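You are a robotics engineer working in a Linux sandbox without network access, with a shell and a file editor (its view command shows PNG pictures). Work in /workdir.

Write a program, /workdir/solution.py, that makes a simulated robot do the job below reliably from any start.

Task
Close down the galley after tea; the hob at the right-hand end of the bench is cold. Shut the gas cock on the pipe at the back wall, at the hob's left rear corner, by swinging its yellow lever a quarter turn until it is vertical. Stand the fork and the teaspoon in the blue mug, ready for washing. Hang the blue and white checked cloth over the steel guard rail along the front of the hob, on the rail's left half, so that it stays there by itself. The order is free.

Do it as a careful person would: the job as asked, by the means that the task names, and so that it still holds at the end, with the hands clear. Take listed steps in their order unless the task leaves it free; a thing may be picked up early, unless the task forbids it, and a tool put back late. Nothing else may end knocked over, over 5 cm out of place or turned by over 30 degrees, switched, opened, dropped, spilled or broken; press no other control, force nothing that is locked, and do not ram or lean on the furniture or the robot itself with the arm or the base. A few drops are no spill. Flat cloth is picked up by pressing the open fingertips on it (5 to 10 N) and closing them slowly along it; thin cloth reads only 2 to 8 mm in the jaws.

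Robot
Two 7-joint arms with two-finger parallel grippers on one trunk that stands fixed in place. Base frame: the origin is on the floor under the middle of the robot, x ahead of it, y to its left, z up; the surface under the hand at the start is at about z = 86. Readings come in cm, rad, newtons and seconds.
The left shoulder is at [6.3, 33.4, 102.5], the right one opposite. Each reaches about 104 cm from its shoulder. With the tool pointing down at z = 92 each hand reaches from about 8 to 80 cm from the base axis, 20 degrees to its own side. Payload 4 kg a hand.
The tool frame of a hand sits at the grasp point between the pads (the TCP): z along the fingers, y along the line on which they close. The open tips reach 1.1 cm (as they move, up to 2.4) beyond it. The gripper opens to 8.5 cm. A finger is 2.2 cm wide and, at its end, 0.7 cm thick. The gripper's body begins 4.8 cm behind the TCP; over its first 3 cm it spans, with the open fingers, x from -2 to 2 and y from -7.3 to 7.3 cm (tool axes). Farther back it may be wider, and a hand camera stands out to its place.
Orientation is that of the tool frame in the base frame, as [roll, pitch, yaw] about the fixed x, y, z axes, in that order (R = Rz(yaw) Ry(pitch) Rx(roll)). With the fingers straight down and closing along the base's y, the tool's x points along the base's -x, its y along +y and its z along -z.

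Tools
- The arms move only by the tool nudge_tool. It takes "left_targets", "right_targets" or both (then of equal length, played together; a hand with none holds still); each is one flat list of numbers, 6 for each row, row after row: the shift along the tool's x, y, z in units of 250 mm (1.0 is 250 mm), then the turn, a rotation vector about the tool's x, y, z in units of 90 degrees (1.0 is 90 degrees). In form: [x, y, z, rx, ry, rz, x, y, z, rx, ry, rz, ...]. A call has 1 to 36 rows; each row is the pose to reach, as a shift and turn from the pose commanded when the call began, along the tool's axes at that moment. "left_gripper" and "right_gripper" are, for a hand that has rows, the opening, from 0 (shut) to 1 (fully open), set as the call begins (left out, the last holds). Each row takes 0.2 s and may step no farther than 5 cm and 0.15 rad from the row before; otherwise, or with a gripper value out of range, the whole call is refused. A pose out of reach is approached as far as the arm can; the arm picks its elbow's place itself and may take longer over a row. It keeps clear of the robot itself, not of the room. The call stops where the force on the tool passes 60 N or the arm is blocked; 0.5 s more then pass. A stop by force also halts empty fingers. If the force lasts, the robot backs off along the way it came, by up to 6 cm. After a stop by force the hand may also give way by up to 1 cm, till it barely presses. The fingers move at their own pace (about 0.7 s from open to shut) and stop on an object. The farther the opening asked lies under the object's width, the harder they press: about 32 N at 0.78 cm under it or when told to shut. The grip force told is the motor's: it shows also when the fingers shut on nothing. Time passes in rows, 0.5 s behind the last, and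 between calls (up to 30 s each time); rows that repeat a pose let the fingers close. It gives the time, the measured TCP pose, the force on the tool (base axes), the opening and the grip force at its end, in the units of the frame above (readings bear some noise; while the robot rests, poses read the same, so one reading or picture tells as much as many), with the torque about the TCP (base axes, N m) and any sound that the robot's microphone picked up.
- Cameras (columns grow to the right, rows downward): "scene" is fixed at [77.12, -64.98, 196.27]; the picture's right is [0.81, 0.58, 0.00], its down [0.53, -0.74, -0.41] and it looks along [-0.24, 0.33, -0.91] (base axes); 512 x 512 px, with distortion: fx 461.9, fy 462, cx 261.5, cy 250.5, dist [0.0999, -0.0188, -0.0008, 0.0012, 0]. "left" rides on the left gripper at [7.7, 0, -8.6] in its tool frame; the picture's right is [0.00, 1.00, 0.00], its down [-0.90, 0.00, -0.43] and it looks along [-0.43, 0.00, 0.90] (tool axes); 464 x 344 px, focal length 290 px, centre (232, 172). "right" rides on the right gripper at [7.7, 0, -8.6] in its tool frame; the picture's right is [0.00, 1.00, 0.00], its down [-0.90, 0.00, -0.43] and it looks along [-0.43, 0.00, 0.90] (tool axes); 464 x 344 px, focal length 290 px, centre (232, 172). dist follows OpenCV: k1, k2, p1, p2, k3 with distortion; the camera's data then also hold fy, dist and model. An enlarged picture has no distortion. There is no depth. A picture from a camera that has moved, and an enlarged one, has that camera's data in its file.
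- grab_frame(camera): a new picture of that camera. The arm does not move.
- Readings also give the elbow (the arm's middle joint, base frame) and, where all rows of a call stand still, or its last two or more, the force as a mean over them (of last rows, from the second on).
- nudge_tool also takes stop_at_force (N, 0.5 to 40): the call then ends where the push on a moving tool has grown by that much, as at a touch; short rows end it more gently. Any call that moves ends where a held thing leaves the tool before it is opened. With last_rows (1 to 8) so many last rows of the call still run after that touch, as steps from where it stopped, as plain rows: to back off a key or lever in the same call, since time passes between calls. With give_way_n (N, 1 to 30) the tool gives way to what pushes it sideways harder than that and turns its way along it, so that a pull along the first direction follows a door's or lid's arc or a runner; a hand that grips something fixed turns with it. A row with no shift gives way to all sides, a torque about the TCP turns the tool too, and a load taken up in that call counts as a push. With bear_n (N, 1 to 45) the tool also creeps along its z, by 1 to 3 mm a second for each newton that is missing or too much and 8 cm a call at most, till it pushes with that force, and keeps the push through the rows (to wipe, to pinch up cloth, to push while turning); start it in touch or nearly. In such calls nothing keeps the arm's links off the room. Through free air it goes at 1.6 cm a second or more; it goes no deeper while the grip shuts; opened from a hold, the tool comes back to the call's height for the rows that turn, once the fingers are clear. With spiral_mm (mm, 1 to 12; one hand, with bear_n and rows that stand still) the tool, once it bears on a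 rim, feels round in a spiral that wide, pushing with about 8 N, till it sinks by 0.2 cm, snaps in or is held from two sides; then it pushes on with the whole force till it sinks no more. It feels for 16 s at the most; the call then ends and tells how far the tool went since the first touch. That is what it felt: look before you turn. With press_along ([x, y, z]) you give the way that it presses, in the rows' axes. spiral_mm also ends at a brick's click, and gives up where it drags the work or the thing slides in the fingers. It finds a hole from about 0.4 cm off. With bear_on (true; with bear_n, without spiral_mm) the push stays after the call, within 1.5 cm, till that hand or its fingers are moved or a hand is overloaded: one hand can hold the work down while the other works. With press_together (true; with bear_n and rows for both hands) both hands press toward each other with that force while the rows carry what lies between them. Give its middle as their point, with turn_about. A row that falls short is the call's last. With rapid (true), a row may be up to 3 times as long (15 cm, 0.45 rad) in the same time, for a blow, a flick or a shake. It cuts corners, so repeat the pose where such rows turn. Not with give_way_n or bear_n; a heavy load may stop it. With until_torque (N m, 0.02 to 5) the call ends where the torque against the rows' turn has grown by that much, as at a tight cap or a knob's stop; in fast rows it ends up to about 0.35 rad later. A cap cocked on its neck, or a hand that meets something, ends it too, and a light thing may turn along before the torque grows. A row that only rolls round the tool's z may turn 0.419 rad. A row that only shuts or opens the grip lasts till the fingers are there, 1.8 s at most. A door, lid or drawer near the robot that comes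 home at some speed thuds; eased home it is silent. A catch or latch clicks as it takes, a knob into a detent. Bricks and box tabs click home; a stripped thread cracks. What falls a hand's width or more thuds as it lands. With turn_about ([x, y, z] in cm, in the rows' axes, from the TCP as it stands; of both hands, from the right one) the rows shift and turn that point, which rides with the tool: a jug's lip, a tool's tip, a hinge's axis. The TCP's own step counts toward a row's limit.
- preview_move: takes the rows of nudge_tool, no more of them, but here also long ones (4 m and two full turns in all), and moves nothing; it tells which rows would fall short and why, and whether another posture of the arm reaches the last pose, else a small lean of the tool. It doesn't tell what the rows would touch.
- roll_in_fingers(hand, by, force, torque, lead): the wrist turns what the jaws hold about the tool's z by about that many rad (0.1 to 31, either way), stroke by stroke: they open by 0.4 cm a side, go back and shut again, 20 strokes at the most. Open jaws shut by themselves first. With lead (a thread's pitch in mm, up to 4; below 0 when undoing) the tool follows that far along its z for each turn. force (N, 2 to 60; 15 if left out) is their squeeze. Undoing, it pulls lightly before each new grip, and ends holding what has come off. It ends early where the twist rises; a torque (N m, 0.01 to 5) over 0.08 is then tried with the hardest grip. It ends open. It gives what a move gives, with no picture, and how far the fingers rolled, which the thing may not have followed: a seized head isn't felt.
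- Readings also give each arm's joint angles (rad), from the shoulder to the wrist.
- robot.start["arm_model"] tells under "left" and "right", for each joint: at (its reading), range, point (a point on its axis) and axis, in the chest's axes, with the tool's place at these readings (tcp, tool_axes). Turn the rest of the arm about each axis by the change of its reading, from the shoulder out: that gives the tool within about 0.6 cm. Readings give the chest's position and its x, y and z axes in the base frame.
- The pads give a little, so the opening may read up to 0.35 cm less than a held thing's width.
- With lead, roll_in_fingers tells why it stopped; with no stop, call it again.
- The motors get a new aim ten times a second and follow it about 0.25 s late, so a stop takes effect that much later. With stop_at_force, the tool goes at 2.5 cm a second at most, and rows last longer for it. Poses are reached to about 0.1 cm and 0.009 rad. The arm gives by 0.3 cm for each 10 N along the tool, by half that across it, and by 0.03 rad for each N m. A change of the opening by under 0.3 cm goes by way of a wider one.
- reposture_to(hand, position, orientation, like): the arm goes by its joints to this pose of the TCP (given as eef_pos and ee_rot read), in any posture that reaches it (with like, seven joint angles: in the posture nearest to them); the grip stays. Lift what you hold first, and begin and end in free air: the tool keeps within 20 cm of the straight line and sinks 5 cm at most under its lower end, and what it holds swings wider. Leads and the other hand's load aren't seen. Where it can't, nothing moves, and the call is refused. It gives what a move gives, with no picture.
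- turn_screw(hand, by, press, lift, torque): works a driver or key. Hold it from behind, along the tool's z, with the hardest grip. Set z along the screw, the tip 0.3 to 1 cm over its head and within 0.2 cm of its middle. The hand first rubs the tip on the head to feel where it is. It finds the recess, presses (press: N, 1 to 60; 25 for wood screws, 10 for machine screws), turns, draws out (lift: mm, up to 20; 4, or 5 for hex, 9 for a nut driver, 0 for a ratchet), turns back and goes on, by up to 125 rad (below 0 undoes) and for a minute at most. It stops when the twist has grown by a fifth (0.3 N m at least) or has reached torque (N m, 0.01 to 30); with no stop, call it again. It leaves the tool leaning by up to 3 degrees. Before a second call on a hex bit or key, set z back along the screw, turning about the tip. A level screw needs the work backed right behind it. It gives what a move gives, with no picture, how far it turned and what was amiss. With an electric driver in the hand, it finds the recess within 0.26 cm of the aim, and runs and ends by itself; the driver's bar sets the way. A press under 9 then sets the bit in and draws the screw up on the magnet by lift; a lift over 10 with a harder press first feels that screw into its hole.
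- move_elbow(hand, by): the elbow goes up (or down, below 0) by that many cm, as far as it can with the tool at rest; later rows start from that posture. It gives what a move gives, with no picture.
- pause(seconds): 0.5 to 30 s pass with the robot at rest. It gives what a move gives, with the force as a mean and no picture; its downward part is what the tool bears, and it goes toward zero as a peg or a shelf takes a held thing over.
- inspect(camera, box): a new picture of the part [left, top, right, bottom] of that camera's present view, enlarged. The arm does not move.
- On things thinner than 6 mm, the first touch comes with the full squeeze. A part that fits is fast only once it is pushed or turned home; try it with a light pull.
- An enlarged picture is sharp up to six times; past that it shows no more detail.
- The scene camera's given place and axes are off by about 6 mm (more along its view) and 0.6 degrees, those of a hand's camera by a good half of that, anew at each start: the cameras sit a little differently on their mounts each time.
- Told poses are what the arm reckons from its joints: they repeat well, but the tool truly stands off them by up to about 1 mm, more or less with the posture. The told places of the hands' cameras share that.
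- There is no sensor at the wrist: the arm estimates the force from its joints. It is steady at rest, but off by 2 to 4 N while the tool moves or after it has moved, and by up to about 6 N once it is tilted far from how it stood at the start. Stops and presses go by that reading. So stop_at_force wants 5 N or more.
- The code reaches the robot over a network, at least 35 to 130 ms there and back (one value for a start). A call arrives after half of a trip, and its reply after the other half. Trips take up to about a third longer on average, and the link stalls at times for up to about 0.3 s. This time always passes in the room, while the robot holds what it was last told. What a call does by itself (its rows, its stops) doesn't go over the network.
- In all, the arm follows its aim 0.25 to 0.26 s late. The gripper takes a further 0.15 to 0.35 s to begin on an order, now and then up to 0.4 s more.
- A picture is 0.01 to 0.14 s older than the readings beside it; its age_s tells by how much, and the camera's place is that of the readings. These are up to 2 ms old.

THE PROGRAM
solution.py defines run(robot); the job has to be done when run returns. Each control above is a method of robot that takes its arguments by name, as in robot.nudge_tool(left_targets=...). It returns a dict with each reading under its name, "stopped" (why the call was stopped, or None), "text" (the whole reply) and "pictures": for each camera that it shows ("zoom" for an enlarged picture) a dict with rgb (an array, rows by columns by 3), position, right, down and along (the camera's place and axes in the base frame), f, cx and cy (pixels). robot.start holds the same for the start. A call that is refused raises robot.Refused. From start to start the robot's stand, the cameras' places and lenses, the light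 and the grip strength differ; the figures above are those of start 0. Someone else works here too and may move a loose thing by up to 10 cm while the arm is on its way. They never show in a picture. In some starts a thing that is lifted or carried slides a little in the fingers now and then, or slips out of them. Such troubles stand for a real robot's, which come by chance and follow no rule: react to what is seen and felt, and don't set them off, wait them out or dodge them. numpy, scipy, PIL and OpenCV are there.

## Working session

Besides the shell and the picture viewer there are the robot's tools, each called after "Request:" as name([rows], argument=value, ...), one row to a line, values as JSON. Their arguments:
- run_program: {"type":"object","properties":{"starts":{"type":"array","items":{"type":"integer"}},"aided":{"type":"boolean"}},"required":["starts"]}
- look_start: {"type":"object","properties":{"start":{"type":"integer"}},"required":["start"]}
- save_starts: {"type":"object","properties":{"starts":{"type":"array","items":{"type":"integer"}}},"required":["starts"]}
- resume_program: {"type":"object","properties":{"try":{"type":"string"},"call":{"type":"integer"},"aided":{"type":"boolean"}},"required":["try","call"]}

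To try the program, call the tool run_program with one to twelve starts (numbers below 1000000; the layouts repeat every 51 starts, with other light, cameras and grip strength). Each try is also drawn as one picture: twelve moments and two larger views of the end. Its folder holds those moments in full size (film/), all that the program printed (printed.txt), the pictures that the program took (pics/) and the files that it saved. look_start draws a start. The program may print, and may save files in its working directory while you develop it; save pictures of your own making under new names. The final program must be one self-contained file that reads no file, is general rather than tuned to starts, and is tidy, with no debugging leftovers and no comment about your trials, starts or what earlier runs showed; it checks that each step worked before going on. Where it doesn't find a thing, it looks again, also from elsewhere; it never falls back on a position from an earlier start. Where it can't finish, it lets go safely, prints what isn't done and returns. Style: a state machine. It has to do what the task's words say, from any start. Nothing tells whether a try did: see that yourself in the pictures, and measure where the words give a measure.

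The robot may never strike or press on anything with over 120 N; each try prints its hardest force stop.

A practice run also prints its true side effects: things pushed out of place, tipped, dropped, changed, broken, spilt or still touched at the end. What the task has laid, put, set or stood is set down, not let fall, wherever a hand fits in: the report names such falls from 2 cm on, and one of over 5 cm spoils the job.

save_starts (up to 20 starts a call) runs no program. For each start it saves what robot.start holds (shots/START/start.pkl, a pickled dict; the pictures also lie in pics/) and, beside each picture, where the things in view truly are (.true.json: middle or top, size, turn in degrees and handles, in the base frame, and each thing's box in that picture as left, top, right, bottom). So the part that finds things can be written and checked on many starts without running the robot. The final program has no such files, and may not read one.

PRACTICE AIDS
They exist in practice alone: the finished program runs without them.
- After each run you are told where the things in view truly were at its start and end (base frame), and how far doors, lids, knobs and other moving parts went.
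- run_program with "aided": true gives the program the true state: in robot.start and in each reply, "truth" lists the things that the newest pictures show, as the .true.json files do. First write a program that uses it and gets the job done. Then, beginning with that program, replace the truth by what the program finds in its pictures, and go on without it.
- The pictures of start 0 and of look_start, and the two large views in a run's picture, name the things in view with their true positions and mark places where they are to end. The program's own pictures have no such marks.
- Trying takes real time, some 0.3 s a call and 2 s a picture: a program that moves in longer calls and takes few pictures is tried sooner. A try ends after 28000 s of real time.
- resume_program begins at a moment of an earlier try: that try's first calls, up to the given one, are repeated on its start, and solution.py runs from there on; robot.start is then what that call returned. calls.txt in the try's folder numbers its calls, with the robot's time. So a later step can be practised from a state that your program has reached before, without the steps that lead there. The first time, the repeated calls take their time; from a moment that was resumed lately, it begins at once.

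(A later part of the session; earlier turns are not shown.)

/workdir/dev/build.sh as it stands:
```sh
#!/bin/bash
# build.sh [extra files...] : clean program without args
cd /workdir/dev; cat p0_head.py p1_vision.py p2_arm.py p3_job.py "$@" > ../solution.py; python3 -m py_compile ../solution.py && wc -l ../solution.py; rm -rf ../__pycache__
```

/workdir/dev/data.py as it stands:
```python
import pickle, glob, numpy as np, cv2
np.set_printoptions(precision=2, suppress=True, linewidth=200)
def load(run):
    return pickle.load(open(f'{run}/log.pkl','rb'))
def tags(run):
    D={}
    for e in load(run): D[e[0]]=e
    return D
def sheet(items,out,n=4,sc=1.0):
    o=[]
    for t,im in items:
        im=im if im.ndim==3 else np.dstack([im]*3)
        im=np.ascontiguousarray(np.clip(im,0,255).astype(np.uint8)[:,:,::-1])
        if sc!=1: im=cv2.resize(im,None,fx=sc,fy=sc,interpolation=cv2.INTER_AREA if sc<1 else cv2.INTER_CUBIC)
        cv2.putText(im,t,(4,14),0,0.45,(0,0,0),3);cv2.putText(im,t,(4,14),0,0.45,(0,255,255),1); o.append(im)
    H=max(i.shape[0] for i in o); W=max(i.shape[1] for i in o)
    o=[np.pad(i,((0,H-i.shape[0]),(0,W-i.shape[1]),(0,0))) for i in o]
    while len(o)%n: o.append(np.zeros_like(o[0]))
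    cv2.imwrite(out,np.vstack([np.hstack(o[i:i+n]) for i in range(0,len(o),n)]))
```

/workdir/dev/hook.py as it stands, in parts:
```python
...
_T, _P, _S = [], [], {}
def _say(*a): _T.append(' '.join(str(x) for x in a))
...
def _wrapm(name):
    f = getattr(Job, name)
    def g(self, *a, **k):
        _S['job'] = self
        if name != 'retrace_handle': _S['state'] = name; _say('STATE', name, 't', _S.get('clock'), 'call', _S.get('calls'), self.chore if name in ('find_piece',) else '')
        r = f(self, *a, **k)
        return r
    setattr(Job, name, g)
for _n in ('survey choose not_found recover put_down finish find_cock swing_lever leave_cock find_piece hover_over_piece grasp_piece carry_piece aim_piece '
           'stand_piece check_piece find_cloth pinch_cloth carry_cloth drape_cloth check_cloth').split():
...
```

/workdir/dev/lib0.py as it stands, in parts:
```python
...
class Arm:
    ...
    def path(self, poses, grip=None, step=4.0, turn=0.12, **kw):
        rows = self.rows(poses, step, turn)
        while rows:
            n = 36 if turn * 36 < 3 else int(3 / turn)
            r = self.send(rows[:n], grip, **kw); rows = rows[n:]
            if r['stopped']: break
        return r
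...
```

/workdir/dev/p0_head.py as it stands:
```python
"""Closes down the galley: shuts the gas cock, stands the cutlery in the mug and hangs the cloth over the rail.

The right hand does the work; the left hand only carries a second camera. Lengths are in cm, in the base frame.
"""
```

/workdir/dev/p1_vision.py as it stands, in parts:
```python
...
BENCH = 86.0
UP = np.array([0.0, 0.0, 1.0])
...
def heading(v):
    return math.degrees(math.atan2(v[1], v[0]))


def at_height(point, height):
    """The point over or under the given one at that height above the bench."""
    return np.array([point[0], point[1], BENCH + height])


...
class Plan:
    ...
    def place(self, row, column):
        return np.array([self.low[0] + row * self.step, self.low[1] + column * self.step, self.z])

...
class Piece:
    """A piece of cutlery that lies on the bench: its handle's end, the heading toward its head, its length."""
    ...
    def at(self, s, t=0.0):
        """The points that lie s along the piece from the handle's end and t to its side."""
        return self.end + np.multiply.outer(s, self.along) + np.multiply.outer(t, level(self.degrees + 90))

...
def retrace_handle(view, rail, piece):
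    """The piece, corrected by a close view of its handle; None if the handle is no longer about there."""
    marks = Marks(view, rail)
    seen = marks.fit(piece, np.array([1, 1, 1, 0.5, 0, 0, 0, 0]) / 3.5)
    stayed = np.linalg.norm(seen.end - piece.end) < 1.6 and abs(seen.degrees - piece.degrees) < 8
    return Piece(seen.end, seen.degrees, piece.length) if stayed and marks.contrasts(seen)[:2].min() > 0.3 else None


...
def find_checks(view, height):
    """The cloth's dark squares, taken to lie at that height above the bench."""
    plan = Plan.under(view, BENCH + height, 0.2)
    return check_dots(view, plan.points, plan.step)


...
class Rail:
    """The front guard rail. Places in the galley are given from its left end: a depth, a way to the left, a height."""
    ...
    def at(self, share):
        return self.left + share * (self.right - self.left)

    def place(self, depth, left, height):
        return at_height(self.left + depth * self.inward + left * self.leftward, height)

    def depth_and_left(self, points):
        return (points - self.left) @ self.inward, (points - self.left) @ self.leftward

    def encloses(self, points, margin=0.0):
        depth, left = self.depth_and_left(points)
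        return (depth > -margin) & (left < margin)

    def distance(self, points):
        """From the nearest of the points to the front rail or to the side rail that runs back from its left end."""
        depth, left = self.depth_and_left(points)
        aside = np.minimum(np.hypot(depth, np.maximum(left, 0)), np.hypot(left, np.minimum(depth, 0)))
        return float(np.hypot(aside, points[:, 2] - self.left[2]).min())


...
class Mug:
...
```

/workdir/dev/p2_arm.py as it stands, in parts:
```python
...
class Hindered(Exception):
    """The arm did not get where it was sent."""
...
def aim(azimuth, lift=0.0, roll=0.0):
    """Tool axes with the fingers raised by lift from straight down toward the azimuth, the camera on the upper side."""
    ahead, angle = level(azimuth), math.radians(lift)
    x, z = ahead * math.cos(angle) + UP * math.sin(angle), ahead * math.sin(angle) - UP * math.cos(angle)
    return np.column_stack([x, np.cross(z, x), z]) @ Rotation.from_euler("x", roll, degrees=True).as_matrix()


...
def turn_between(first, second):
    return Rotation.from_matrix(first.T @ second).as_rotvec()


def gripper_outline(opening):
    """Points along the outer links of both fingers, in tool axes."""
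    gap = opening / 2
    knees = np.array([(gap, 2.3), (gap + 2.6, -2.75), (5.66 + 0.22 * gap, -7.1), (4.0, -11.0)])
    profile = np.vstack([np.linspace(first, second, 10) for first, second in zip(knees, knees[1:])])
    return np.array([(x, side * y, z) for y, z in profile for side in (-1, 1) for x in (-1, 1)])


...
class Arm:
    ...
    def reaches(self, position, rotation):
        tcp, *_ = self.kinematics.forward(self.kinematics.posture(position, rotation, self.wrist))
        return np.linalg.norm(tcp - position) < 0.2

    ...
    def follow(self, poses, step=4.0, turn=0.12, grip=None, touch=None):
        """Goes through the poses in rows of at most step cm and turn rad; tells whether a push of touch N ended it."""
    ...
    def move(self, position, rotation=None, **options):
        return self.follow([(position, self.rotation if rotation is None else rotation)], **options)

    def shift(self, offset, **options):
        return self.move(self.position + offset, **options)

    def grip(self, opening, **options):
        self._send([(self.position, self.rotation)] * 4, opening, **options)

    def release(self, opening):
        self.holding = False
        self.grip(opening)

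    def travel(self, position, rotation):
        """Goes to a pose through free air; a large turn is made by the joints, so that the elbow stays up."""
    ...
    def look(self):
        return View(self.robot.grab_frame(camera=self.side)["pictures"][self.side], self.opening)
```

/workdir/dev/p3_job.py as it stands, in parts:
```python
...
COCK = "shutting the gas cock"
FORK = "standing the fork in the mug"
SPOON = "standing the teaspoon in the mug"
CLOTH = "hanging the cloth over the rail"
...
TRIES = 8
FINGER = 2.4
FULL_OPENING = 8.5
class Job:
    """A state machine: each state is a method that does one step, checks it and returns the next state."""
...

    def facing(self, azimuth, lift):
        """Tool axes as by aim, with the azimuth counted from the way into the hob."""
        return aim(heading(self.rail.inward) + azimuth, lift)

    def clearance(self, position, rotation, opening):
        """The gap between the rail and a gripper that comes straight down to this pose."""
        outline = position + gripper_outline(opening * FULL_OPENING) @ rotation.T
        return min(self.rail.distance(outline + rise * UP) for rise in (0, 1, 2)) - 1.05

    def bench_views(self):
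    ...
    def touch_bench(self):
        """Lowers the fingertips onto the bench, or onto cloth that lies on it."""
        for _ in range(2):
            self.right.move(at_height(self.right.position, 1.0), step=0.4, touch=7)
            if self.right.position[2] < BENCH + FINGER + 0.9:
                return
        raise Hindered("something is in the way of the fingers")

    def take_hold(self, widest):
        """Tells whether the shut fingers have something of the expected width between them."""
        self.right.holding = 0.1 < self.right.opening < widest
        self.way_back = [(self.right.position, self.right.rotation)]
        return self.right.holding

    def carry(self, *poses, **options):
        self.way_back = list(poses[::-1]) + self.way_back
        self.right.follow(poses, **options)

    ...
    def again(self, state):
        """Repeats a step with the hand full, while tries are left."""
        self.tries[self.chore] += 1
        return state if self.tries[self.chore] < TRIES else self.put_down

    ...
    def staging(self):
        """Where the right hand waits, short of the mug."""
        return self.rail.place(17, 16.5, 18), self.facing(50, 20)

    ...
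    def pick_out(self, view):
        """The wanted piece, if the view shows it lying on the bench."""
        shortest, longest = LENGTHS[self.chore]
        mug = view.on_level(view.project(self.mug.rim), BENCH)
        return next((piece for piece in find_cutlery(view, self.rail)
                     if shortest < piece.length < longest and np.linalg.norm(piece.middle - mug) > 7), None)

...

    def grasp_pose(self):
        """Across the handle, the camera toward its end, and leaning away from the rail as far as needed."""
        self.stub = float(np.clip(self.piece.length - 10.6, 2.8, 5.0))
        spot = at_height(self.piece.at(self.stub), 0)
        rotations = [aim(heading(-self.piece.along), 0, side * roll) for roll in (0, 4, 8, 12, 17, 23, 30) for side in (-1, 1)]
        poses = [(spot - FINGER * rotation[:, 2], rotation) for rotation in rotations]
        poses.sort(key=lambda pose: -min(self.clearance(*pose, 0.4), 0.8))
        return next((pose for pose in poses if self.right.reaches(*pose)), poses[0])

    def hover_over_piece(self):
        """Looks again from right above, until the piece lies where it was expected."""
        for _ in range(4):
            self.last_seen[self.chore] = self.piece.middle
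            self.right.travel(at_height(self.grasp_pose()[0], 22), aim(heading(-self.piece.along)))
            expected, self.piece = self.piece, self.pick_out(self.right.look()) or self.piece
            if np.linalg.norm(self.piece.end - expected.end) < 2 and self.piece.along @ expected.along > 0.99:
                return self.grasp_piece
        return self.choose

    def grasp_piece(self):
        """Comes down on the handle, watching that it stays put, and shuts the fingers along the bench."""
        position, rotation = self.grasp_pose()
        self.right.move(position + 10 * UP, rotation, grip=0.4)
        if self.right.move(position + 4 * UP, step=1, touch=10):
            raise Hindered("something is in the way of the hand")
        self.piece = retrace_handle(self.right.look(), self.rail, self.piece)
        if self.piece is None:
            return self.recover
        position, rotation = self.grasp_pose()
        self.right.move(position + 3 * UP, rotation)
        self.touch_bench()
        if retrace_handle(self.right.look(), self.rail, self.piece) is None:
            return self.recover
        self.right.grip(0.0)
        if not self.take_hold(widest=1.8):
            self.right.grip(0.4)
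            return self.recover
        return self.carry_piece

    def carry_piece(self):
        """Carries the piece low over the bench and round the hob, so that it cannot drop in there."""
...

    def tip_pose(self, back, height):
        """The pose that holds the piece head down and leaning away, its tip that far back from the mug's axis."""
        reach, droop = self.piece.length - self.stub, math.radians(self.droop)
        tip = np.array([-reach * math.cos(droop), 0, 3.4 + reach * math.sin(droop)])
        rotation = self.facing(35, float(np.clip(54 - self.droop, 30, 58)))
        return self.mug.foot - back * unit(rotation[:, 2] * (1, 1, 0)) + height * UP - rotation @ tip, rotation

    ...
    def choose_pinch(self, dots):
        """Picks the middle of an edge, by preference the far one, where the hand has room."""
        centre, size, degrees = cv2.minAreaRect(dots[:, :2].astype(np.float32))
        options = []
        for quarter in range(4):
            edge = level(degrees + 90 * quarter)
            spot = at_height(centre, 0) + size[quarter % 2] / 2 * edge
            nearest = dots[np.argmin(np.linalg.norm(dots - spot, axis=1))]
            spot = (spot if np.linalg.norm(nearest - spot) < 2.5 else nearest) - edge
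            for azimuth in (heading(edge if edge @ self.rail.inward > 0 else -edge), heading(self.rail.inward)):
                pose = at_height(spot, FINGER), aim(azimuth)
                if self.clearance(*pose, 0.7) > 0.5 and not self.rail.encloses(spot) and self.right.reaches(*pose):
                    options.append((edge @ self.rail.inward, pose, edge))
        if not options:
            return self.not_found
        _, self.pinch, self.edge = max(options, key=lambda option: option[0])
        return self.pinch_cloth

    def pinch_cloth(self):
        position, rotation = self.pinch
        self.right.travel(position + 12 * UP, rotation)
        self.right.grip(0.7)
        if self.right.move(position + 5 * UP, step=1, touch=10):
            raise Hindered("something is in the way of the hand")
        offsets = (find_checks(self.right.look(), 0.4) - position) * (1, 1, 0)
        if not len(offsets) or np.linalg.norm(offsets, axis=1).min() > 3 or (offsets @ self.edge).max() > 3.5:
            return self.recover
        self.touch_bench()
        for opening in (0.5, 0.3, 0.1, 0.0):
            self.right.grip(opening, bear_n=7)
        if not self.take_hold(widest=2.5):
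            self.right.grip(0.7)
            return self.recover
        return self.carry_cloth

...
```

```bash
cd /workdir
python3 - <<'EOF'
import re
p='dev/p3_job.py'; s=open(p).read()

s=s.replace('''    def clearance(self, position, rotation, opening):
        """The gap between the rail and a gripper that comes straight down to this pose."""
        outline = position + gripper_outline(opening * FULL_OPENING) @ rotation.T
        return min(self.rail.distance(outline + rise * UP) for rise in (0, 1, 2)) - 1.05
''','''    def has_room(self, position, rotation, opening, gap):
        """Tells whether the hand can come to this pose along its fingers, and keep that gap to the rail."""
        outline = position + gripper_outline(opening * FULL_OPENING) @ rotation.T
        least = min(self.rail.distance(outline - back * rotation[:, 2]) for back in (0, 1, 2))
        return least > 1.05 + gap and self.right.reaches(position, rotation)
''')
s=s.replace('''    def facing(self, azimuth, lift):
        """Tool axes as by aim, with the azimuth counted from the way into the hob."""
        return aim(heading(self.rail.inward) + azimuth, lift)
''','''    def facing(self, azimuth, lift):
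        """Tool axes as by aim, with the azimuth counted from the way into the hob."""
        return aim(heading(self.rail.inward) + azimuth, lift)
''')
s=s.replace('''        for _ in range(2):
            self.right.move(at_height(self.right.position, 1.0), step=0.4, touch=7)
            if self.right.position[2] < BENCH + FINGER + 0.9:
                return
        raise Hindered("something is in the way of the fingers")
''','''        ahead = self.right.rotation[:, 2]
        for _ in range(2):
            self.right.shift((BENCH + 1.0 - self.right.position[2]) / ahead[2] * ahead, step=0.4, touch=7)
            if self.right.position[2] < BENCH + FINGER + 1.0:
                return
        raise Hindered("something is in the way of the fingers")

    def come_near(self, position, rotation, opening):
        """Brings the hand down along its fingers, to 4 cm short of the pose."""
        self.right.travel(position - 11 * rotation[:, 2], rotation)
        self.right.grip(opening)
        if self.right.move(position - 4 * rotation[:, 2], step=1, touch=10):
            raise Hindered("something is in the way of the hand")
''')
a=s.index('    def grasp_pose(self):'); b=s.index('    def tip_pose(')
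s=s[:a]+'''    def grasp_pose(self):
        """Across the handle, the camera toward its end, leaning a little away from the rail if need be; None without room."""
        self.stub = float(np.clip(self.piece.length - 10.6, 2.8, 5.0))
        spot = at_height(self.piece.at(self.stub), 0)
        for roll, gap in ((0, 0.8), (4, 0.8), (-4, 0.8), (8, 0.4), (-8, 0.4)):
            rotation = aim(heading(-self.piece.along), 0, roll)
            if self.has_room(spot - FINGER * rotation[:, 2], rotation, 0.4, gap):
                return spot - FINGER * rotation[:, 2], rotation
        return None

    def hover_over_piece(self):
        """Looks again from above, until the piece lies where it was expected."""
        for _ in range(4):
            self.last_seen[self.chore] = self.piece.middle
            spot = self.piece.at(4.0)
            away, gap = self.rail.way_out(spot)
            self.right.travel(at_height(spot + max(7 - gap, 0) * away, 22), aim(heading(-self.piece.along)))
            expected, self.piece = self.piece, self.pick_out(self.right.look()) or self.piece
            if np.linalg.norm(self.piece.end - expected.end) < 2 and self.piece.along @ expected.along > 0.99:
                return self.grasp_piece if self.grasp_pose() else self.draw_piece
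        return self.choose

    def draw_piece(self):
        """Reaches behind a piece that lies too near the rail for a grasp, and draws it out along the bench."""
        spot = at_height(self.piece.at(0.5 * self.piece.length), 0)
        away, gap = self.rail.way_out(spot)
        behind = 1.2 + 1.5 * abs(self.piece.along @ away)

        def hooking(way, lift, roll):
            rotation = aim(heading(-away), lift, roll)
            return spot + way * away - rotation @ (-1.1, 0, FINGER), rotation

        lean = next(((lift, roll) for lift in range(8, 37, 4) for roll in (0, 20, -20)
                     if self.has_room(*hooking(-behind, lift, roll), 0.0, 0.3)), None)
        if lean is None:
            return self.not_found
        self.come_near(*hooking(-behind, *lean), 0.0)
        self.touch_bench()
        rise = self.right.position[2] - hooking(-behind, *lean)[0][2] + 0.2
        end = max(6.5 - gap, 1.0)
        poses = [hooking(way, lift, lean[1]) for way, lift in np.linspace((-behind, lean[0]), (end, 6), 5)]
        self.right.follow([(position + rise * UP, rotation) for position, rotation in poses], step=0.5, turn=0.04, touch=12)
        self.right.shift(4 * UP - 0.8 * away, step=1)
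        self.right.shift(14 * UP, grip=1.0)
        self.piece.end = self.piece.end + end * away
        return self.again(self.hover_over_piece)

    def grasp_piece(self):
        """Comes down on the handle, watching that it stays put, and shuts the fingers along the bench."""
        pose = self.grasp_pose()
        self.come_near(*pose, 0.4)
        self.piece = retrace_handle(self.right.look(), self.rail, self.piece)
        pose = self.piece and self.grasp_pose()
        if pose is None:
            return self.recover
        position, rotation = pose
        self.right.move(position - 3 * rotation[:, 2], rotation)
        self.touch_bench()
        if retrace_handle(self.right.look(), self.rail, self.piece) is None:
            return self.recover
        self.right.grip(0.0)
        if not self.take_hold(widest=1.8):
            self.right.grip(0.4)
            return self.recover
        return self.carry_piece

    def carry_piece(self):
        """Carries the piece low over the bench and round the hob, so that it cannot drop in there."""
        position, rotation = self.right.position - 4 * self.right.rotation[:, 2], self.right.rotation
        self.carry((position, rotation), step=1)
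        depth, left = self.rail.depth_and_left(position)
        lacking = 3 - self.rail.depth_and_left(self.piece.at(np.array([0, self.piece.length])))[1].min()
        if lacking > 0:
            if depth < 0:
                position = self.rail.place(-7, left, 6.5)
                rotation = self.facing(math.copysign(90, rotation[:, 0] @ self.rail.leftward), 0)
                self.carry((position, rotation), step=2, turn=0.08)
            position = position + lacking * self.rail.leftward + UP
            self.carry((position, rotation), step=3)
        self.carry((at_height(position, 13), rotation), step=2)
        if np.linalg.norm(turn_between(rotation, self.staging()[1])) > 1.6:
            self.carry((at_height(self.staging()[0], 22), rotation), step=3)
            self.right.travel(self.right.position, self.staging()[1])
        self.carry(self.staging(), step=3, turn=0.08)
        self.droop = -6.0
        return self.aim_piece

'''+s[b:]
s=s.replace('''                if self.clearance(*pose, 0.7) > 0.5 and not self.rail.encloses(spot) and self.right.reaches(*pose):''',
'''                if self.has_room(*pose, 0.7, 0.5) and not self.rail.encloses(spot):''')
s=s.replace('''        position, rotation = self.pinch
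        self.right.travel(position + 12 * UP, rotation)
        self.right.grip(0.7)
        if self.right.move(position + 5 * UP, step=1, touch=10):
            raise Hindered("something is in the way of the hand")
        offsets = (find_checks(self.right.look(), 0.4) - position) * (1, 1, 0)''','''        self.come_near(*self.pinch, 0.7)
        offsets = (find_checks(self.right.look(), 0.4) - self.pinch[0]) * (1, 1, 0)''')
s=s.replace('''        """Repeats a step with the hand full, while tries are left."""
        self.tries[self.chore] += 1
        return state if self.tries[self.chore] < TRIES else self.put_down''','''        """Repeats a step, while tries are left."""
        self.tries[self.chore] += 1
        return state if self.tries[self.chore] < TRIES else self.recover''')
open(p,'w').write(s)

p='dev/p1_vision.py'; s=open(p).read()
s=s.replace('''    def distance(self, points):
        """From the nearest''','''    def way_out(self, point):
        """The level direction that leads away from the hob at this point, and the point's gap to the rail along it."""
        depth, left = self.depth_and_left(point)
        return (-self.inward, -depth) if -depth > left else (self.leftward, left)

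    def distance(self, points):
        """From the nearest''')
open(p,'w').write(s)

p='dev/p2_arm.py'; s=open(p).read()
s=s.replace('''    """Points along the outer links of both fingers, in tool axes."""''','''    """Points along the outer links of both fingers and along the gripper's body, in tool axes."""''')
s=s.replace('''    return np.array([(x, side * y, z) for y, z in profile for side in (-1, 1) for x in (-1, 1)])''',
'''    body = [(y, z) for y in (0.0, 1.5, 3.0) for z in np.arange(-5.2, -11, -0.8)]
    return np.array([(side * x, other * y, z) for x, points in ((1.0, profile), (1.7, body))
                     for y, z in points for side in (-1, 1) for other in (-1, 1)])''')
open(p,'w').write(s)
p='dev/hook.py'; s=open(p).read()
s=s.replace("hover_over_piece grasp_piece","hover_over_piece draw_piece grasp_piece")
open(p,'w').write(s)
EOF
cat > dev/t_hook.py <<'EOF'
import sys,pickle; sys.path.insert(0,'/workdir')
exec(open('/workdir/dev/p0_head.py').read()+open('/workdir/dev/p1_vision.py').read()+open('/workdir/dev/p2_arm.py').read()+open('/workdir/dev/p3_job.py').read())
class R: 
    Refused=KeyError
    start=pickle.load(open('/workdir/shots/0/start.pkl','rb'))
J=Job(R)
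for dy in (0,10):
  J.rail=Rail(np.array([38.17,-36.46+dy,93.96]),np.array([37.87,-83.96+dy,93.96]))
  for y in (-36,-45,-53):
    row=[]
    for x in (27.5,29,31,32,33,34,35,36,37):
        J.piece=Piece(np.array([x,y+dy+7,86.8]),-90,14)
        g=J.grasp_pose()
        if g: row.append('g%+.0f'%math.degrees(math.asin(g[1][0,2]))); continue
        spot=at_height(J.piece.at(7),0); away,gap=J.rail.way_out(spot); behind=1.2
        def hooking(way,lift,roll):
            rotation=aim(heading(-away),lift,roll); return spot+way*away-rotation@(-1.1,0,FINGER),rotation
        lean=next(((lift,roll) for lift in range(8,37,4) for roll in (0,20,-20) if J.has_room(*hooking(-behind,lift,roll),0.0,0.3)),None)
        ok=lean and all(J.right.reaches(*hooking(w,l,lean[1])) for w,l in np.linspace((-behind,lean[0]),(max(6.5-gap,1),6),5))
        p,r=hooking(-behind,*lean) if lean else (0,0)
        row.append(f"{lean}{'' if ok else '!'}{'' if lean and J.right.reaches(p-11*r[:,2],r) else '^'}")
    print(dy,y,row)
EOF
ls shots/0; python3 dev/t_hook.py
```

```text
pics
start.pkl
0 -36 ['g+0', 'g+0', 'g+0', 'g+0', 'g+0', 'g+0', 'g+0', 'g+0', 'g+0']
0 -45 ['g+0', 'g+0', 'g+4', 'g+8', '(8, 0)', '(12, 0)', '(20, 0)', '(24, 0)', '(36, 20)']
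0 -53 ['g+0', 'g+0', 'g+4', 'g+8', '(8, 0)', '(12, 0)', '(20, 0)', '(24, 0)', '(32, 0)']
10 -36 ['g+0', 'g+0', 'g+0', 'g+0', 'g+0', 'g+0', 'g+0', 'g+0', 'g+0']
10 -45 ['g+0', 'g+0', 'g+4', 'g+8', '(8, 0)', '(12, 0)', '(20, 20)', 'None!^', 'None!^']
10 -53 ['g+0', 'g+0', 'g+4', 'g+8', '(8, 0)', '(12, 0)', '(20, 0)', '(24, 0)', '(36, 20)']
```

```bash
cd /workdir; sed -i 's/for roll in (0, 20, -20)$/for roll in (0, 20, -20, 35, -35)/' dev/p3_job.py; sed -i 's/for roll in (0,20,-20)/for roll in (0,20,-20,35,-35)/' dev/t_hook.py; python3 dev/t_hook.py | sed -n 5p
cat > dev/sc_base.py <<'EOF'


# ---- scenario base (aided, dev only): rail and mug from the true layout
def _truth(self, name, cam='right'):
    t = _S['robot'].grab_frame(camera=cam)['truth']; t = t['things'] if isinstance(t, dict) else t
    return next((x for x in t if x['name'] == name), None)
_init = Job.__init__
def _scen(self, robot):
    _init(self, robot); _S['robot'] = robot; _S['job'] = self
    t = robot.start['truth']; t = t['things'] if isinstance(t, dict) else t
    ys = {'teaspoon': -45, 'fork': -20, 'cereal bowl': 3.5, 'dish cloth': -17.9}
    x = next(x for x in t if x['name'] in ys); dy = self.dy = round(x['centre'][1] - ys[x['name']])
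    self.rail = Rail(np.array([38.17, -36.46 + dy, 93.96]), np.array([37.87, -83.96 + dy, 93.96]))
    self.mug = Mug(np.array([84.3, -24.2 + dy, 93.5]), 4.42)
    self.seed = int(np.asarray(robot.start['pictures']['scene']['rgb']).sum())
    self.survey = lambda: _FIRST(self)
Job.__init__ = _scen
def _until(self, state, *ends):
    while state and state.__name__ not in ends and getattr(state, '_name', None) not in ends:
        try: state = state()
        except self.troubles as trouble:
            _say('TROUBLE', trouble); state = self.recover
    return state
EOF
sed -i 's/^    setattr(Job, name, g)/    g.__name__ = name; setattr(Job, name, g)/' dev/hook.py
cat > dev/sc1.py <<'EOF'
def _FIRST(self):
    R = self.right; rng = np.random.default_rng(self.seed)
    self.done = {COCK, FORK, CLOTH}
    self.left.travel(np.array([45, 28, BENCH + 32]), aim(0, 20))
    R.travel(*(self.rail.place(-7, -5, 30), self.facing(0, 13)))
    for x, off in ((34.0, 0), (35.3, 0), (36.5, 0), (35, -2.5), (34.5, 2.5)):
        R.travel(self.rail.place(-7, -5, 30), self.facing(0, 13))
        t = _truth(self, 'teaspoon')
        if t is None: _say('GONE'); break
        c = np.array(t['centre']); y = c[1] - 0.5 + off
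        R.move(np.array([min(c[0], 31) - 2.8, y, 92]), aim(0), grip=0.0 if off else 0.45)
        R.move(at_height(R.position, 2.55), step=0.5, touch=12)
        R.move(np.array([x - 1.55, y, R.position[2]]), step=0.5, touch=15)
        R.shift(np.array([-1.5, 0, 0])); R.shift(20 * UP); R.travel(self.rail.place(-7, -5, 30), self.facing(0, 13))
        t = _truth(self, 'teaspoon'); _say('SETUP', t and (t['centre'], t['yaw'], t['tilt']))
        self.tries[SPOON] = 0; self.last_seen[SPOON] = np.array(t['centre'])
        s = _until(self, self.choose, 'aim_piece', 'finish')
        _say('RESULT', s.__name__, 'tries', self.tries[SPOON], 'open', R.opening)
        if s.__name__ != 'aim_piece': break
        try:
            R.move(self.rail.place(-7, 10, 10), aim(90), step=3); home = np.array([31, -45 + self.dy + 3.6 - rng.uniform(0, 7), 0])
            R.move(at_height(home, 5), step=3); R.move(at_height(home, 2.5), step=.6)
        except Slipped: _say('slipped at put back')
        R.release(0.4)
        with suppress(Hindered): R.shift(UP)
        R.shift(20 * UP)
    return None
EOF
dev/build.sh hook.py sc_base.py sc1.py
```

```text
10 -45 ['g+0', 'g+0', 'g+4', 'g+8', '(8, 0)', '(12, 0)', '(20, 20)', '(28, 35)', '(36, 35)']
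1371 ../solution.py
```

Request:
run_program(starts=[19,20], aided=true)

```text
start 19: the program ran to its end; ended at 278 s after 133 calls; force stops 0; side effects: none; picture: runs/015_start19/film.png
truly, at the start (base frame, cm): gas cock middle [94.4, -34.8, 105.0], turned to 90.0 degrees (shut 0.0, open 90.0); fork middle [63.0, -10.0, 87.1], turned -90.0 degrees; mug blue top [84.0, -14.0, 86.4], turned -90.0 degrees; teaspoon middle [31.0, -35.0, 86.7], turned -90.0 degrees; dish cloth middle [40.0, -7.9, 86.2], its own corners [[28.4, 4.1, 86.3], [28.2, -19.6, 86.1], [51.9, -19.3, 86.1], [51.9, 3.0, 86.1]], 97% lying open; cereal bowl middle [62.0, 13.5, 89.4], turned -90.0 degrees
truly, at the end (base frame, cm): gas cock middle [94.4, -34.8, 105.0], turned to 90.0 degrees (shut 0.0, open 90.0); fork middle [63.0, -10.0, 87.1], turned -90.0 degrees; mug blue top [84.0, -14.0, 86.4], turned -90.0 degrees; dish cloth middle [40.0, -7.9, 86.2], its own corners [[28.4, 4.1, 86.3], [28.2, -19.6, 86.1], [51.9, -19.3, 86.1], [51.9, 3.0, 86.1]], 97% lying open; kitchen scale tare button middle [54.4, 31.5, 87.9], slid to -0.0 (shut 0.0, open 0.2); cereal bowl middle [62.0, 13.5, 89.4], turned -90.0 degrees; kitchen scale middle [63.0, 37.0, 86.9], turned -90.0 degrees; lid middle [94.0, 26.5, 107.0], turned -90.0 degrees; enamel mug middle [84.0, -15.5, 90.0], turned -90.0 degrees; galley light switch middle [96.4, -14.7, 122.8], turned to 0.0 degrees (shut 0.0, open 40.0); water pump switch middle [96.4, -5.3, 121.2], turned to 40.0 degrees (shut 0.0, open 40.0); flask cup middle [94.0, 17.0, 109.2], turned -90.0 degrees; funnel middle [81.5, 17.0, 92.2], turned -90.0 degrees; spray bottle trigger middle [91.7, 9.4, 108.5], turned to -0.0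 degrees (shut 0.0, open 20.0); measuring jug middle [43.0, 48.5, 93.2], turned -90.0 degrees; plastic cup middle [80.0, 48.5, 91.0], turned -90.0 degrees
truly, parts that move: gas cock turns from 0 (shut) to 90 (open) degrees: 90 at the start, 90 to 90 on the way, 90 at the end; kitchen scale tare button slides from 0 (shut) to 2 (open) mm: -0 at the start, -0 to -0 on the way, -0 at the end; spray bottle trigger turns from 0 (shut) to 20 (open) degrees: -0 at the start, -0 to -0 on the way, -0 at the end; water pump switch turns from 0 (shut) to 40 (open) degrees: 40 at the start, 40 to 40 on the way, 40 at the end; galley light switch turns from 0 (shut) to 40 (open) degrees: 0 at the start, 0 to 0 on the way, 0 at the end

start 20: the program ran to its end; ended at 269 s after 133 calls; force stops 0; side effects: none; picture: runs/015_start20/film.png
truly, at the start (base frame, cm): gas cock middle [94.4, -39.7, 105.0], turned to 90.0 degrees (shut 0.0, open 90.0); fork middle [63.0, -15.0, 87.1], turned -90.0 degrees; mug blue top [84.0, -19.0, 86.4], turned -90.0 degrees; teaspoon middle [31.0, -40.0, 86.7], turned -90.0 degrees; dish cloth middle [40.0, -12.9, 86.2], its own corners [[28.4, -0.9, 86.3], [28.2, -24.6, 86.1], [51.9, -24.3, 86.1], [51.9, -2.0, 86.1]], 97% lying open; cereal bowl middle [62.0, 8.5, 89.4], turned -90.0 degrees; kitchen scale tare button middle [54.4, 26.5, 87.9], slid to -0.0 (shut 0.0, open 0.2)
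truly, at the end (base frame, cm): gas cock middle [94.4, -39.7, 105.0], turned to 90.0 degrees (shut 0.0, open 90.0); fork middle [63.0, -15.0, 87.1], turned -90.0 degrees; mug blue top [84.0, -19.0, 86.4], turned -90.0 degrees; teaspoon middle [36.6, -44.7, 86.7], turned -85.0 degrees; dish cloth middle [40.0, -12.9, 86.2], its own corners [[28.4, -0.9, 86.3], [28.2, -24.6, 86.1], [51.9, -24.3, 86.1], [51.9, -2.0, 86.1]], 97% lying open; kitchen scale tare button middle [54.4, 26.5, 87.9], slid to -0.0 (shut 0.0, open 0.2); cereal bowl middle [62.0, 8.5, 89.4], turned -90.0 degrees; kitchen scale middle [63.0, 32.0, 86.9], turned -90.0 degrees; enamel mug middle [84.0, -20.5, 90.0], turned -90.0 degrees; galley light switch middle [96.4, -19.7, 122.8], turned to 0.0 degrees (shut 0.0, open 40.0); water pump switch middle [96.4, -10.3, 121.2], turned to 40.0 degrees (shut 0.0, open 40.0); flask cup middle [94.0, 12.0, 109.2], turned -90.0 degrees; funnel middle [81.5, 12.0, 92.2], turned -90.0 degrees; spray bottle trigger middle [91.7, 4.4, 108.5], turned to -0.0 degrees (shut 0.0, open 20.0); measuring jug middle [43.0, 43.5, 93.2], turned -90.0 degrees; plastic cup middle [80.0, 43.5, 91.0], turned -90.0 degrees
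truly, parts that move: gas cock turns from 0 (shut) to 90 (open) degrees: 90 at the start, 90 to 90 on the way, 90 at the end; kitchen scale tare button slides from 0 (shut) to 2 (open) mm: -0 at the start, -0 to -0 on the way, -0 at the end; spray bottle trigger turns from 0 (shut) to 20 (open) degrees: -0 at the start, -0 to -0 on the way, -0 at the end; water pump switch turns from 0 (shut) to 40 (open) degrees: 40 at the start, 40 to 40 on the way, 40 at the end; galley light switch turns from 0 (shut) to 40 (open) degrees: 0 at the start, 0 to 0 on the way, 0 at the end
```

```bash
cd /workdir; grep -v "nudge\|repos\|STATE choose" runs/015_start19/log.txt | head -90; echo ======; grep -v "nudge\|repos\|STATE choose\|pic" runs/015_start20/log.txt | head -70
```

```text
  pic 0 right
  pic 1 right
SETUP ([34.2, -35.4, 86.7], -88.0, 13)
STATE find_piece t 37.4 call 11 standing the teaspoon in the mug
  pic 2 right
     find_cutlery [(array([ 34.15, -28.15]), 273, np.float64(14.0))] 1.0s
STATE hover_over_piece t 47.1 call 15 
  pic 3 right
     find_cutlery [(array([ 33.37, -28.1 ]), 273, np.float64(14.1))] 0.9s
STATE draw_piece t 53.9 call 17 
STATE hover_over_piece t 74.9 call 24 
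  pic 4 right
     find_cutlery [(array([ 28.14, -29.2 ]), 294, np.float64(13.9))] 1.1s
  pic 5 right
     find_cutlery [(array([ 27.96, -29.31]), 294, np.float64(14.0))] 1.1s
STATE grasp_piece t 82.7 call 28 
  pic 6 right
     retrace_handle (array([ 28.09, -29.2 ]), np.float64(293.0)) 0.1s
  pic 7 right
     retrace_handle (array([ 28.06, -29.17]), np.float64(293.3)) 0.1s
STATE carry_piece t 96.9 call 36 
RESULT aim_piece tries 2 open 0.24
  pic 8 right
  pic 9 right
SETUP ([35.5, -36.4, 86.7], -83.0, 13)
STATE find_piece t 133.3 call 56 standing the teaspoon in the mug
  pic 10 right
     find_cutlery [(array([ 34.82, -29.2 ]), 277, np.float64(13.9))] 1.0s
STATE hover_over_piece t 137.3 call 60 
  pic 11 right
     find_cutlery [(array([ 34.07, -29.2 ]), 278, np.float64(14.1))] 1.0s
STATE draw_piece t 144.6 call 62 
STATE hover_over_piece t 166.2 call 69 
  pic 12 right
     find_cutlery [(array([ 27.44, -31.8 ]), 307, np.float64(13.5))] 1.0s
  pic 13 right
     find_cutlery [(array([ 27.2 , -32.05]), 308, np.float64(13.7))] 1.0s
STATE grasp_piece t 174.6 call 73 
  pic 14 right
     retrace_handle (array([ 27.59, -31.99]), np.float64(304.0)) 0.1s
  pic 15 right
     retrace_handle (array([ 27.38, -31.91]), np.float64(305.2)) 0.1s
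STATE carry_piece t 188.8 call 81 
RESULT aim_piece tries 2 open 0.24
  pic 16 right
  pic 17 right
SETUP ([36.7, -38.1, 86.7], -86.0, 13)
STATE find_piece t 226.5 call 101 standing the teaspoon in the mug
  pic 18 right
     find_cutlery [] 0.9s
  pic 19 right
     find_cutlery [] 0.9s
  pic 20 right
     find_cutlery [] 1.1s
  pic 21 right
     find_cutlery [] 1.0s
  pic 22 right
     find_cutlery [(array([63.45, -0.03]), 270, np.float64(19.6))] 0.9s
  pic 23 right
     find_cutlery [(array([63.49, -0.03]), 270, np.float64(19.9))] 1.0s
  pic 24 right
     find_cutlery [(array([63.19, -0.02]), 270, np.float64(19.5))] 1.0s
STATE not_found t 252.0 call 117 
STATE find_piece t 252.0 call 117 standing the teaspoon in the mug
  pic 25 right
     find_cutlery [] 1.0s
  pic 26 right
     find_cutlery [] 1.0s
  pic 27 right
     find_cutlery [] 1.2s
  pic 28 right
     find_cutlery [] 1.0s
  pic 29 right
     find_cutlery [(array([63.42,  0.03]), 270, np.float64(19.6))] 0.9s
  pic 30 right
     find_cutlery [(array([63.45, -0.07]), 270, np.float64(19.8))] 1.0s
  pic 31 right
     find_cutlery [(array([63.24, -0.15]), 270, np.float64(19.5))] 1.2s
STATE not_found t 278.1 call 133 
RESULT finish tries 8 open 8.52
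======
SETUP ([34.0, -40.6, 86.7], -89.0, 13)
STATE find_piece t 37.5 call 11 standing the teaspoon in the mug
     find_cutlery [(array([ 33.58, -33.43]), 271, np.float64(14.0))] 0.9s
STATE hover_over_piece t 47.3 call 15 
     find_cutlery [(array([ 33.55, -33.6 ]), 272, np.float64(14.4))] 1.1s
STATE draw_piece t 53.6 call 17 
STATE hover_over_piece t 73.7 call 24 
     find_cutlery [(array([ 28.12, -34.75]), 292, np.float64(14.2))] 1.1s
     find_cutlery [(array([ 28.05, -34.71]), 293, np.float64(14.4))] 1.2s
STATE grasp_piece t 81.1 call 28 
     retrace_handle (array([ 28.25, -34.7 ]), np.float64(291.6)) 0.1s
     retrace_handle (array([ 28.21, -34.63]), np.float64(291.0)) 0.1s
STATE carry_piece t 94.5 call 36 
RESULT aim_piece tries 2 open 0.28
SETUP ([35.5, -43.7, 86.7], -82.0, 13)
STATE find_piece t 130.4 call 56 standing the teaspoon in the mug
     find_cutlery [(array([ 34.25, -36.58]), 277, np.float64(13.8))] 1.0s
STATE hover_over_piece t 134.7 call 60 
     find_cutlery [(array([ 34.16, -37.03]), 279, np.float64(13.9))] 1.0s
STATE draw_piece t 141.8 call 62 
STATE hover_over_piece t 161.9 call 69 
     find_cutlery [(array([ 26.23, -39.33]), 310, np.float64(14.7))] 1.0s
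     find_cutlery [(array([ 27.1 , -40.02]), 309, np.float64(13.7))] 1.0s
STATE grasp_piece t 170.0 call 73 
     retrace_handle (array([ 26.59, -39.51]), np.float64(310.6)) 0.1s
     retrace_handle (array([ 26.58, -39.38]), np.float64(312.9)) 0.1s
STATE carry_piece t 183.8 call 81 
RESULT aim_piece tries 2 open 0.28
SETUP ([36.6, -44.7, 86.7], -85.0, 13)
STATE find_piece t 220.5 call 101 standing the teaspoon in the mug
     find_cutlery [] 1.0s
     find_cutlery [] 0.9s
     find_cutlery [] 1.0s
     find_cutlery [] 1.0s
     find_cutlery [(array([62.91, -5.09]), 270, np.float64(19.0))] 1.1s
     find_cutlery [(array([62.74, -4.97]), 270, np.float64(19.3))] 0.9s
     find_cutlery [(array([62.74, -5.06]), 270, np.float64(19.4))] 1.0s
STATE not_found t 244.0 call 117 
STATE find_piece t 244.0 call 117 standing the teaspoon in the mug
     find_cutlery [] 1.0s
     find_cutlery [] 1.0s
     find_cutlery [] 1.1s
     find_cutlery [] 1.0s
     find_cutlery [(array([62.9, -5.1]), 270, np.float64(19.4))] 0.9s
     find_cutlery [(array([62.81, -5.05]), 270, np.float64(19.4))] 0.9s
     find_cutlery [(array([62.77, -5.28]), 270, np.float64(19.2))] 1.1s
STATE not_found t 269.3 call 133 
RESULT finish tries 8 open 8.51
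```

```bash
cd /workdir; cat dev/v.py; python3 dev/v.py runs/015_start19 3 1 18 19 20 11 12 14
```

```text
import sys
from data import *
run=sys.argv[1]; run=run if '/' in run else '../runs/'+run
n=int(sys.argv[2]); sc=float(sys.argv[3]); P=load(run)
sheet([(f'{i} {P[i][0]}',P[i][2]['rgb']) for i in map(int,sys.argv[4:])],'s1.png',n=n,sc=sc)
```

View /workdir/dev/s1.png

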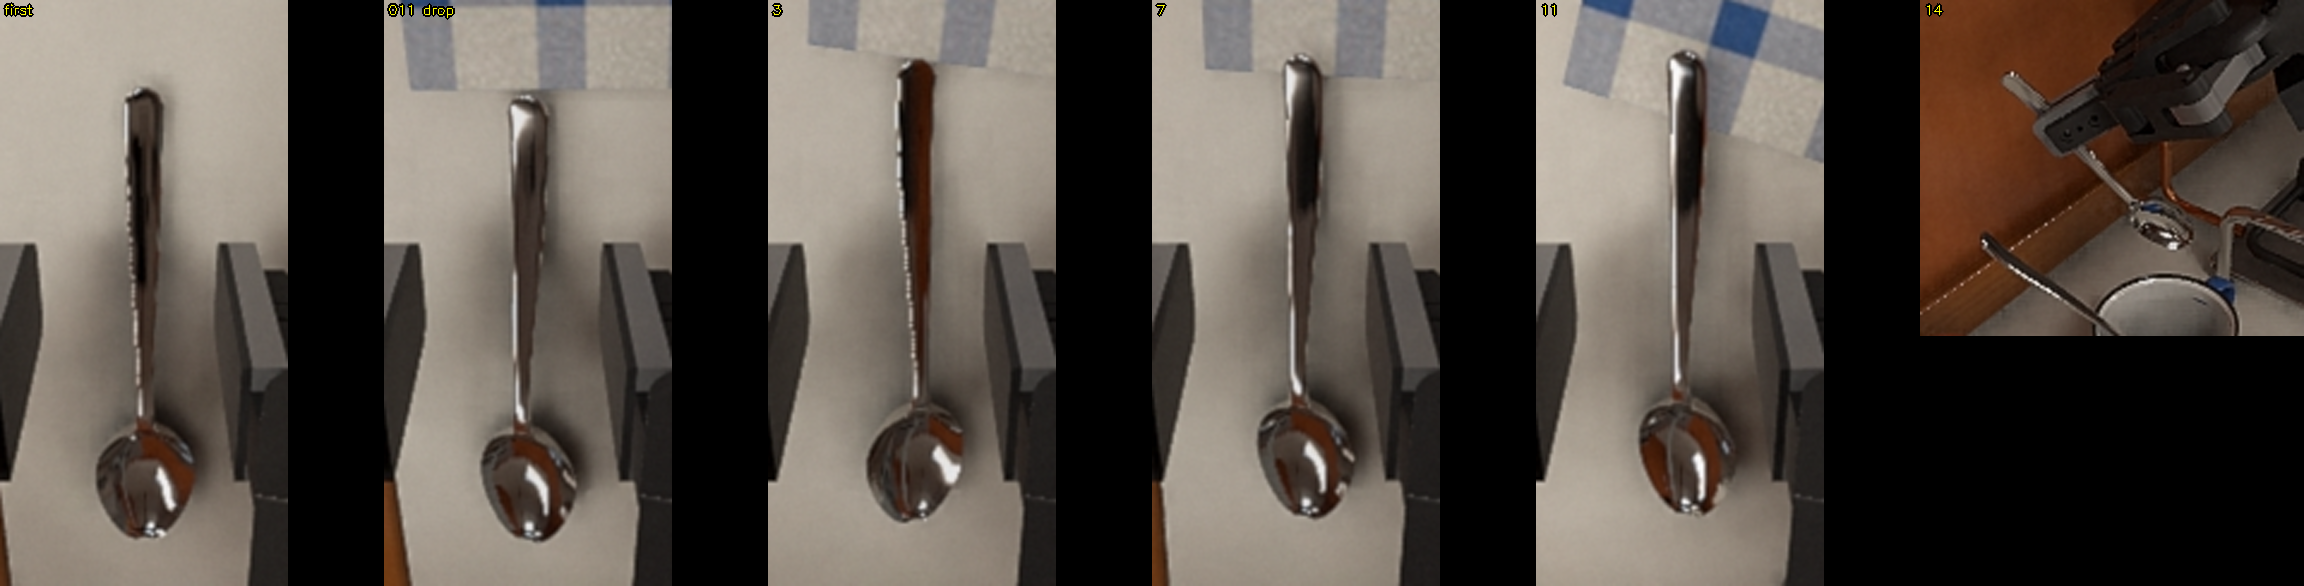

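```bash
cd /workdir; rm -f s1.png; cd dev; python3 v.py 015_start19 3 1 18 19 20 11 12 14; cat t_cut.py t_dbg.py data.py
```

```text
from data import *
import time,sys
exec(open('p1_vision.py').read()); exec(open('new_cut.py').read())
S=[]
for r in sorted(glob.glob('../runs/010_*')):
    dy=[0,10,5][int(r.split('start')[1])%3]
    for tag,pic,T,p,R,o in load(r):
        if tag[0] in 'VRC' and tag not in('R1','R3','C2','C3','C4','V3','V4') or tag.startswith('lostV') or tag=='E1':
            tr={n:(np.array(T[n]['centre']),T[n]['yaw']) for n in ('fork','teaspoon') if n in T and T[n]['centre'][2]<88}
            S.append((r[-7:]+' '+tag,pic,o,dy,tr))
P=load('../runs/011_start0')
for i in [0,1,2,4,14,15,22,23,24,25,28,29]+list(range(32,50))+[52,53]:
    tr={'teaspoon':([31,-45,86],-90) if i<28 else ([30.6,-36.5,86],-91) if i<32 else ([31.6,-36.7,86],-68)}
    if i<20: tr['fork']=([63,-20,86],-90)
    S.append((f's0 {i}',P[i][2],P[i][3],0,tr))
def one(a):
    n,pic,o,dy,tr=a; out=[]
    rail=Rail(np.array([38,-36.4+dy,94]),np.array([38,-84+dy,94]))
    v=View(pic,o); M=Marks(v,rail)
    for name,L in (('fork',19.),('teaspoon',14.)):
        t0=time.time()
        def allowed(p):
            d,l=rail.depth_and_left(p); return ~rail.encloses(p)&(d>-14)&(d<58)
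        hit=False
        for g in M.guesses(L):
            f=M.fit(g); c=M.contrasts(f); mid=f.at(f.length/2)
            true=name in tr and np.linalg.norm((mid-tr[name][0])[:2])<2 and level(tr[name][1])@f.along>.98
            hit|=true
            out.append((true,name,n,mid[:2],f.degrees,f.length,c,M.WEIGHTS@c,(mid-tr[name][0])[:2] if true else 0))
        if not hit and name in tr:
            pts=np.array([np.array(tr[name][0])+level(tr[name][1])*s for s in np.linspace(-L/2,L/2,10)]); pts[:,2]=86.8
            fr=v.sample(v.shade,pts)[1].mean()
            if fr>.7: out.append((None,name,n,fr))
    return out
from multiprocessing import Pool
cv2.setNumThreads(1)
with Pool(2) as p: O=sum(p.map(one,S),[])
print('missed',[o for o in O if o[0] is None])
f=lambda o:print(o[1][:4],o[2],o[3],'%.0f len %.1f'%(o[4],o[5]),o[6],'%.2f'%o[7],o[8])
print('TRUE worst of',sum(o[0]==True for o in O)); [f(o) for o in sorted([o for o in O if o[0]],key=lambda o:min(o[7]-.4,o[6].min()))[:14]]
print('FALSE best'); [f(o) for o in sorted([o for o in O if o[0]==False],key=lambda o:-min(o[7]-.4,o[6].min()))[:10]]
for nm in ('fork','teaspoon'):
    a=np.array([[*o[8],o[5]] for o in O if o[0] and o[1]==nm and o[6].min()>.35]); print(nm,a.mean(0),a.std(0),a.min(0),a.max(0))
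import sys
from data import *
exec(open('p1_vision.py').read()); exec(open('new_cut.py').read())
def show(n,pic,o,dy):
    rail=Rail(np.array([38,-36.4+dy,94]),np.array([38,-84+dy,94]))
    v=View(pic,o); M=Marks(v,rail)
    im=np.dstack([M.ink*255]*3).astype(np.uint8)
    for L in (14,19):
      for g in M.guesses(L):
        s=M.fit(g); c=M.contrasts(s)
        if c.min()>.2:
            e=[((q[:2]-M.plan.low)/M.plan.step).astype(int) for q in (s.end,s.at(s.length))]
            cv2.line(im,(e[0][1],e[0][0]),(e[1][1],e[1][0]),(0,255,0) if L==14 else (255,0,0),1)
    return [(n,pic['rgb']),(n,im[::-1,::-1])]
it=[]
P=load('../runs/011_start0')
it+=show('41',P[41][2],8.5,0)+show('44',P[44][2],8.5,0)
it+=show('3 V2',tags('../runs/010_start3')['V2'][1],8.5,0)+show('5 R4',tags('../runs/010_start5')['R4'][1],8.5,5)
sheet(it,'s2.png',n=4,sc=1)
import pickle, glob, numpy as np, cv2
np.set_printoptions(precision=2, suppress=True, linewidth=200)
def load(run):
    return pickle.load(open(f'{run}/log.pkl','rb'))
def tags(run):
    D={}
    for e in load(run): D[e[0]]=e
    return D
def sheet(items,out,n=4,sc=1.0):
    o=[]
    for t,im in items:
        im=im if im.ndim==3 else np.dstack([im]*3)
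        im=np.ascontiguousarray(np.clip(im,0,255).astype(np.uint8)[:,:,::-1])
        if sc!=1: im=cv2.resize(im,None,fx=sc,fy=sc,interpolation=cv2.INTER_AREA if sc<1 else cv2.INTER_CUBIC)
        cv2.putText(im,t,(4,14),0,0.45,(0,0,0),3);cv2.putText(im,t,(4,14),0,0.45,(0,255,255),1); o.append(im)
    H=max(i.shape[0] for i in o); W=max(i.shape[1] for i in o)
    o=[np.pad(i,((0,H-i.shape[0]),(0,W-i.shape[1]),(0,0))) for i in o]
    while len(o)%n: o.append(np.zeros_like(o[0]))
    cv2.imwrite(out,np.vstack([np.hstack(o[i:i+n]) for i in range(0,len(o),n)]))
```

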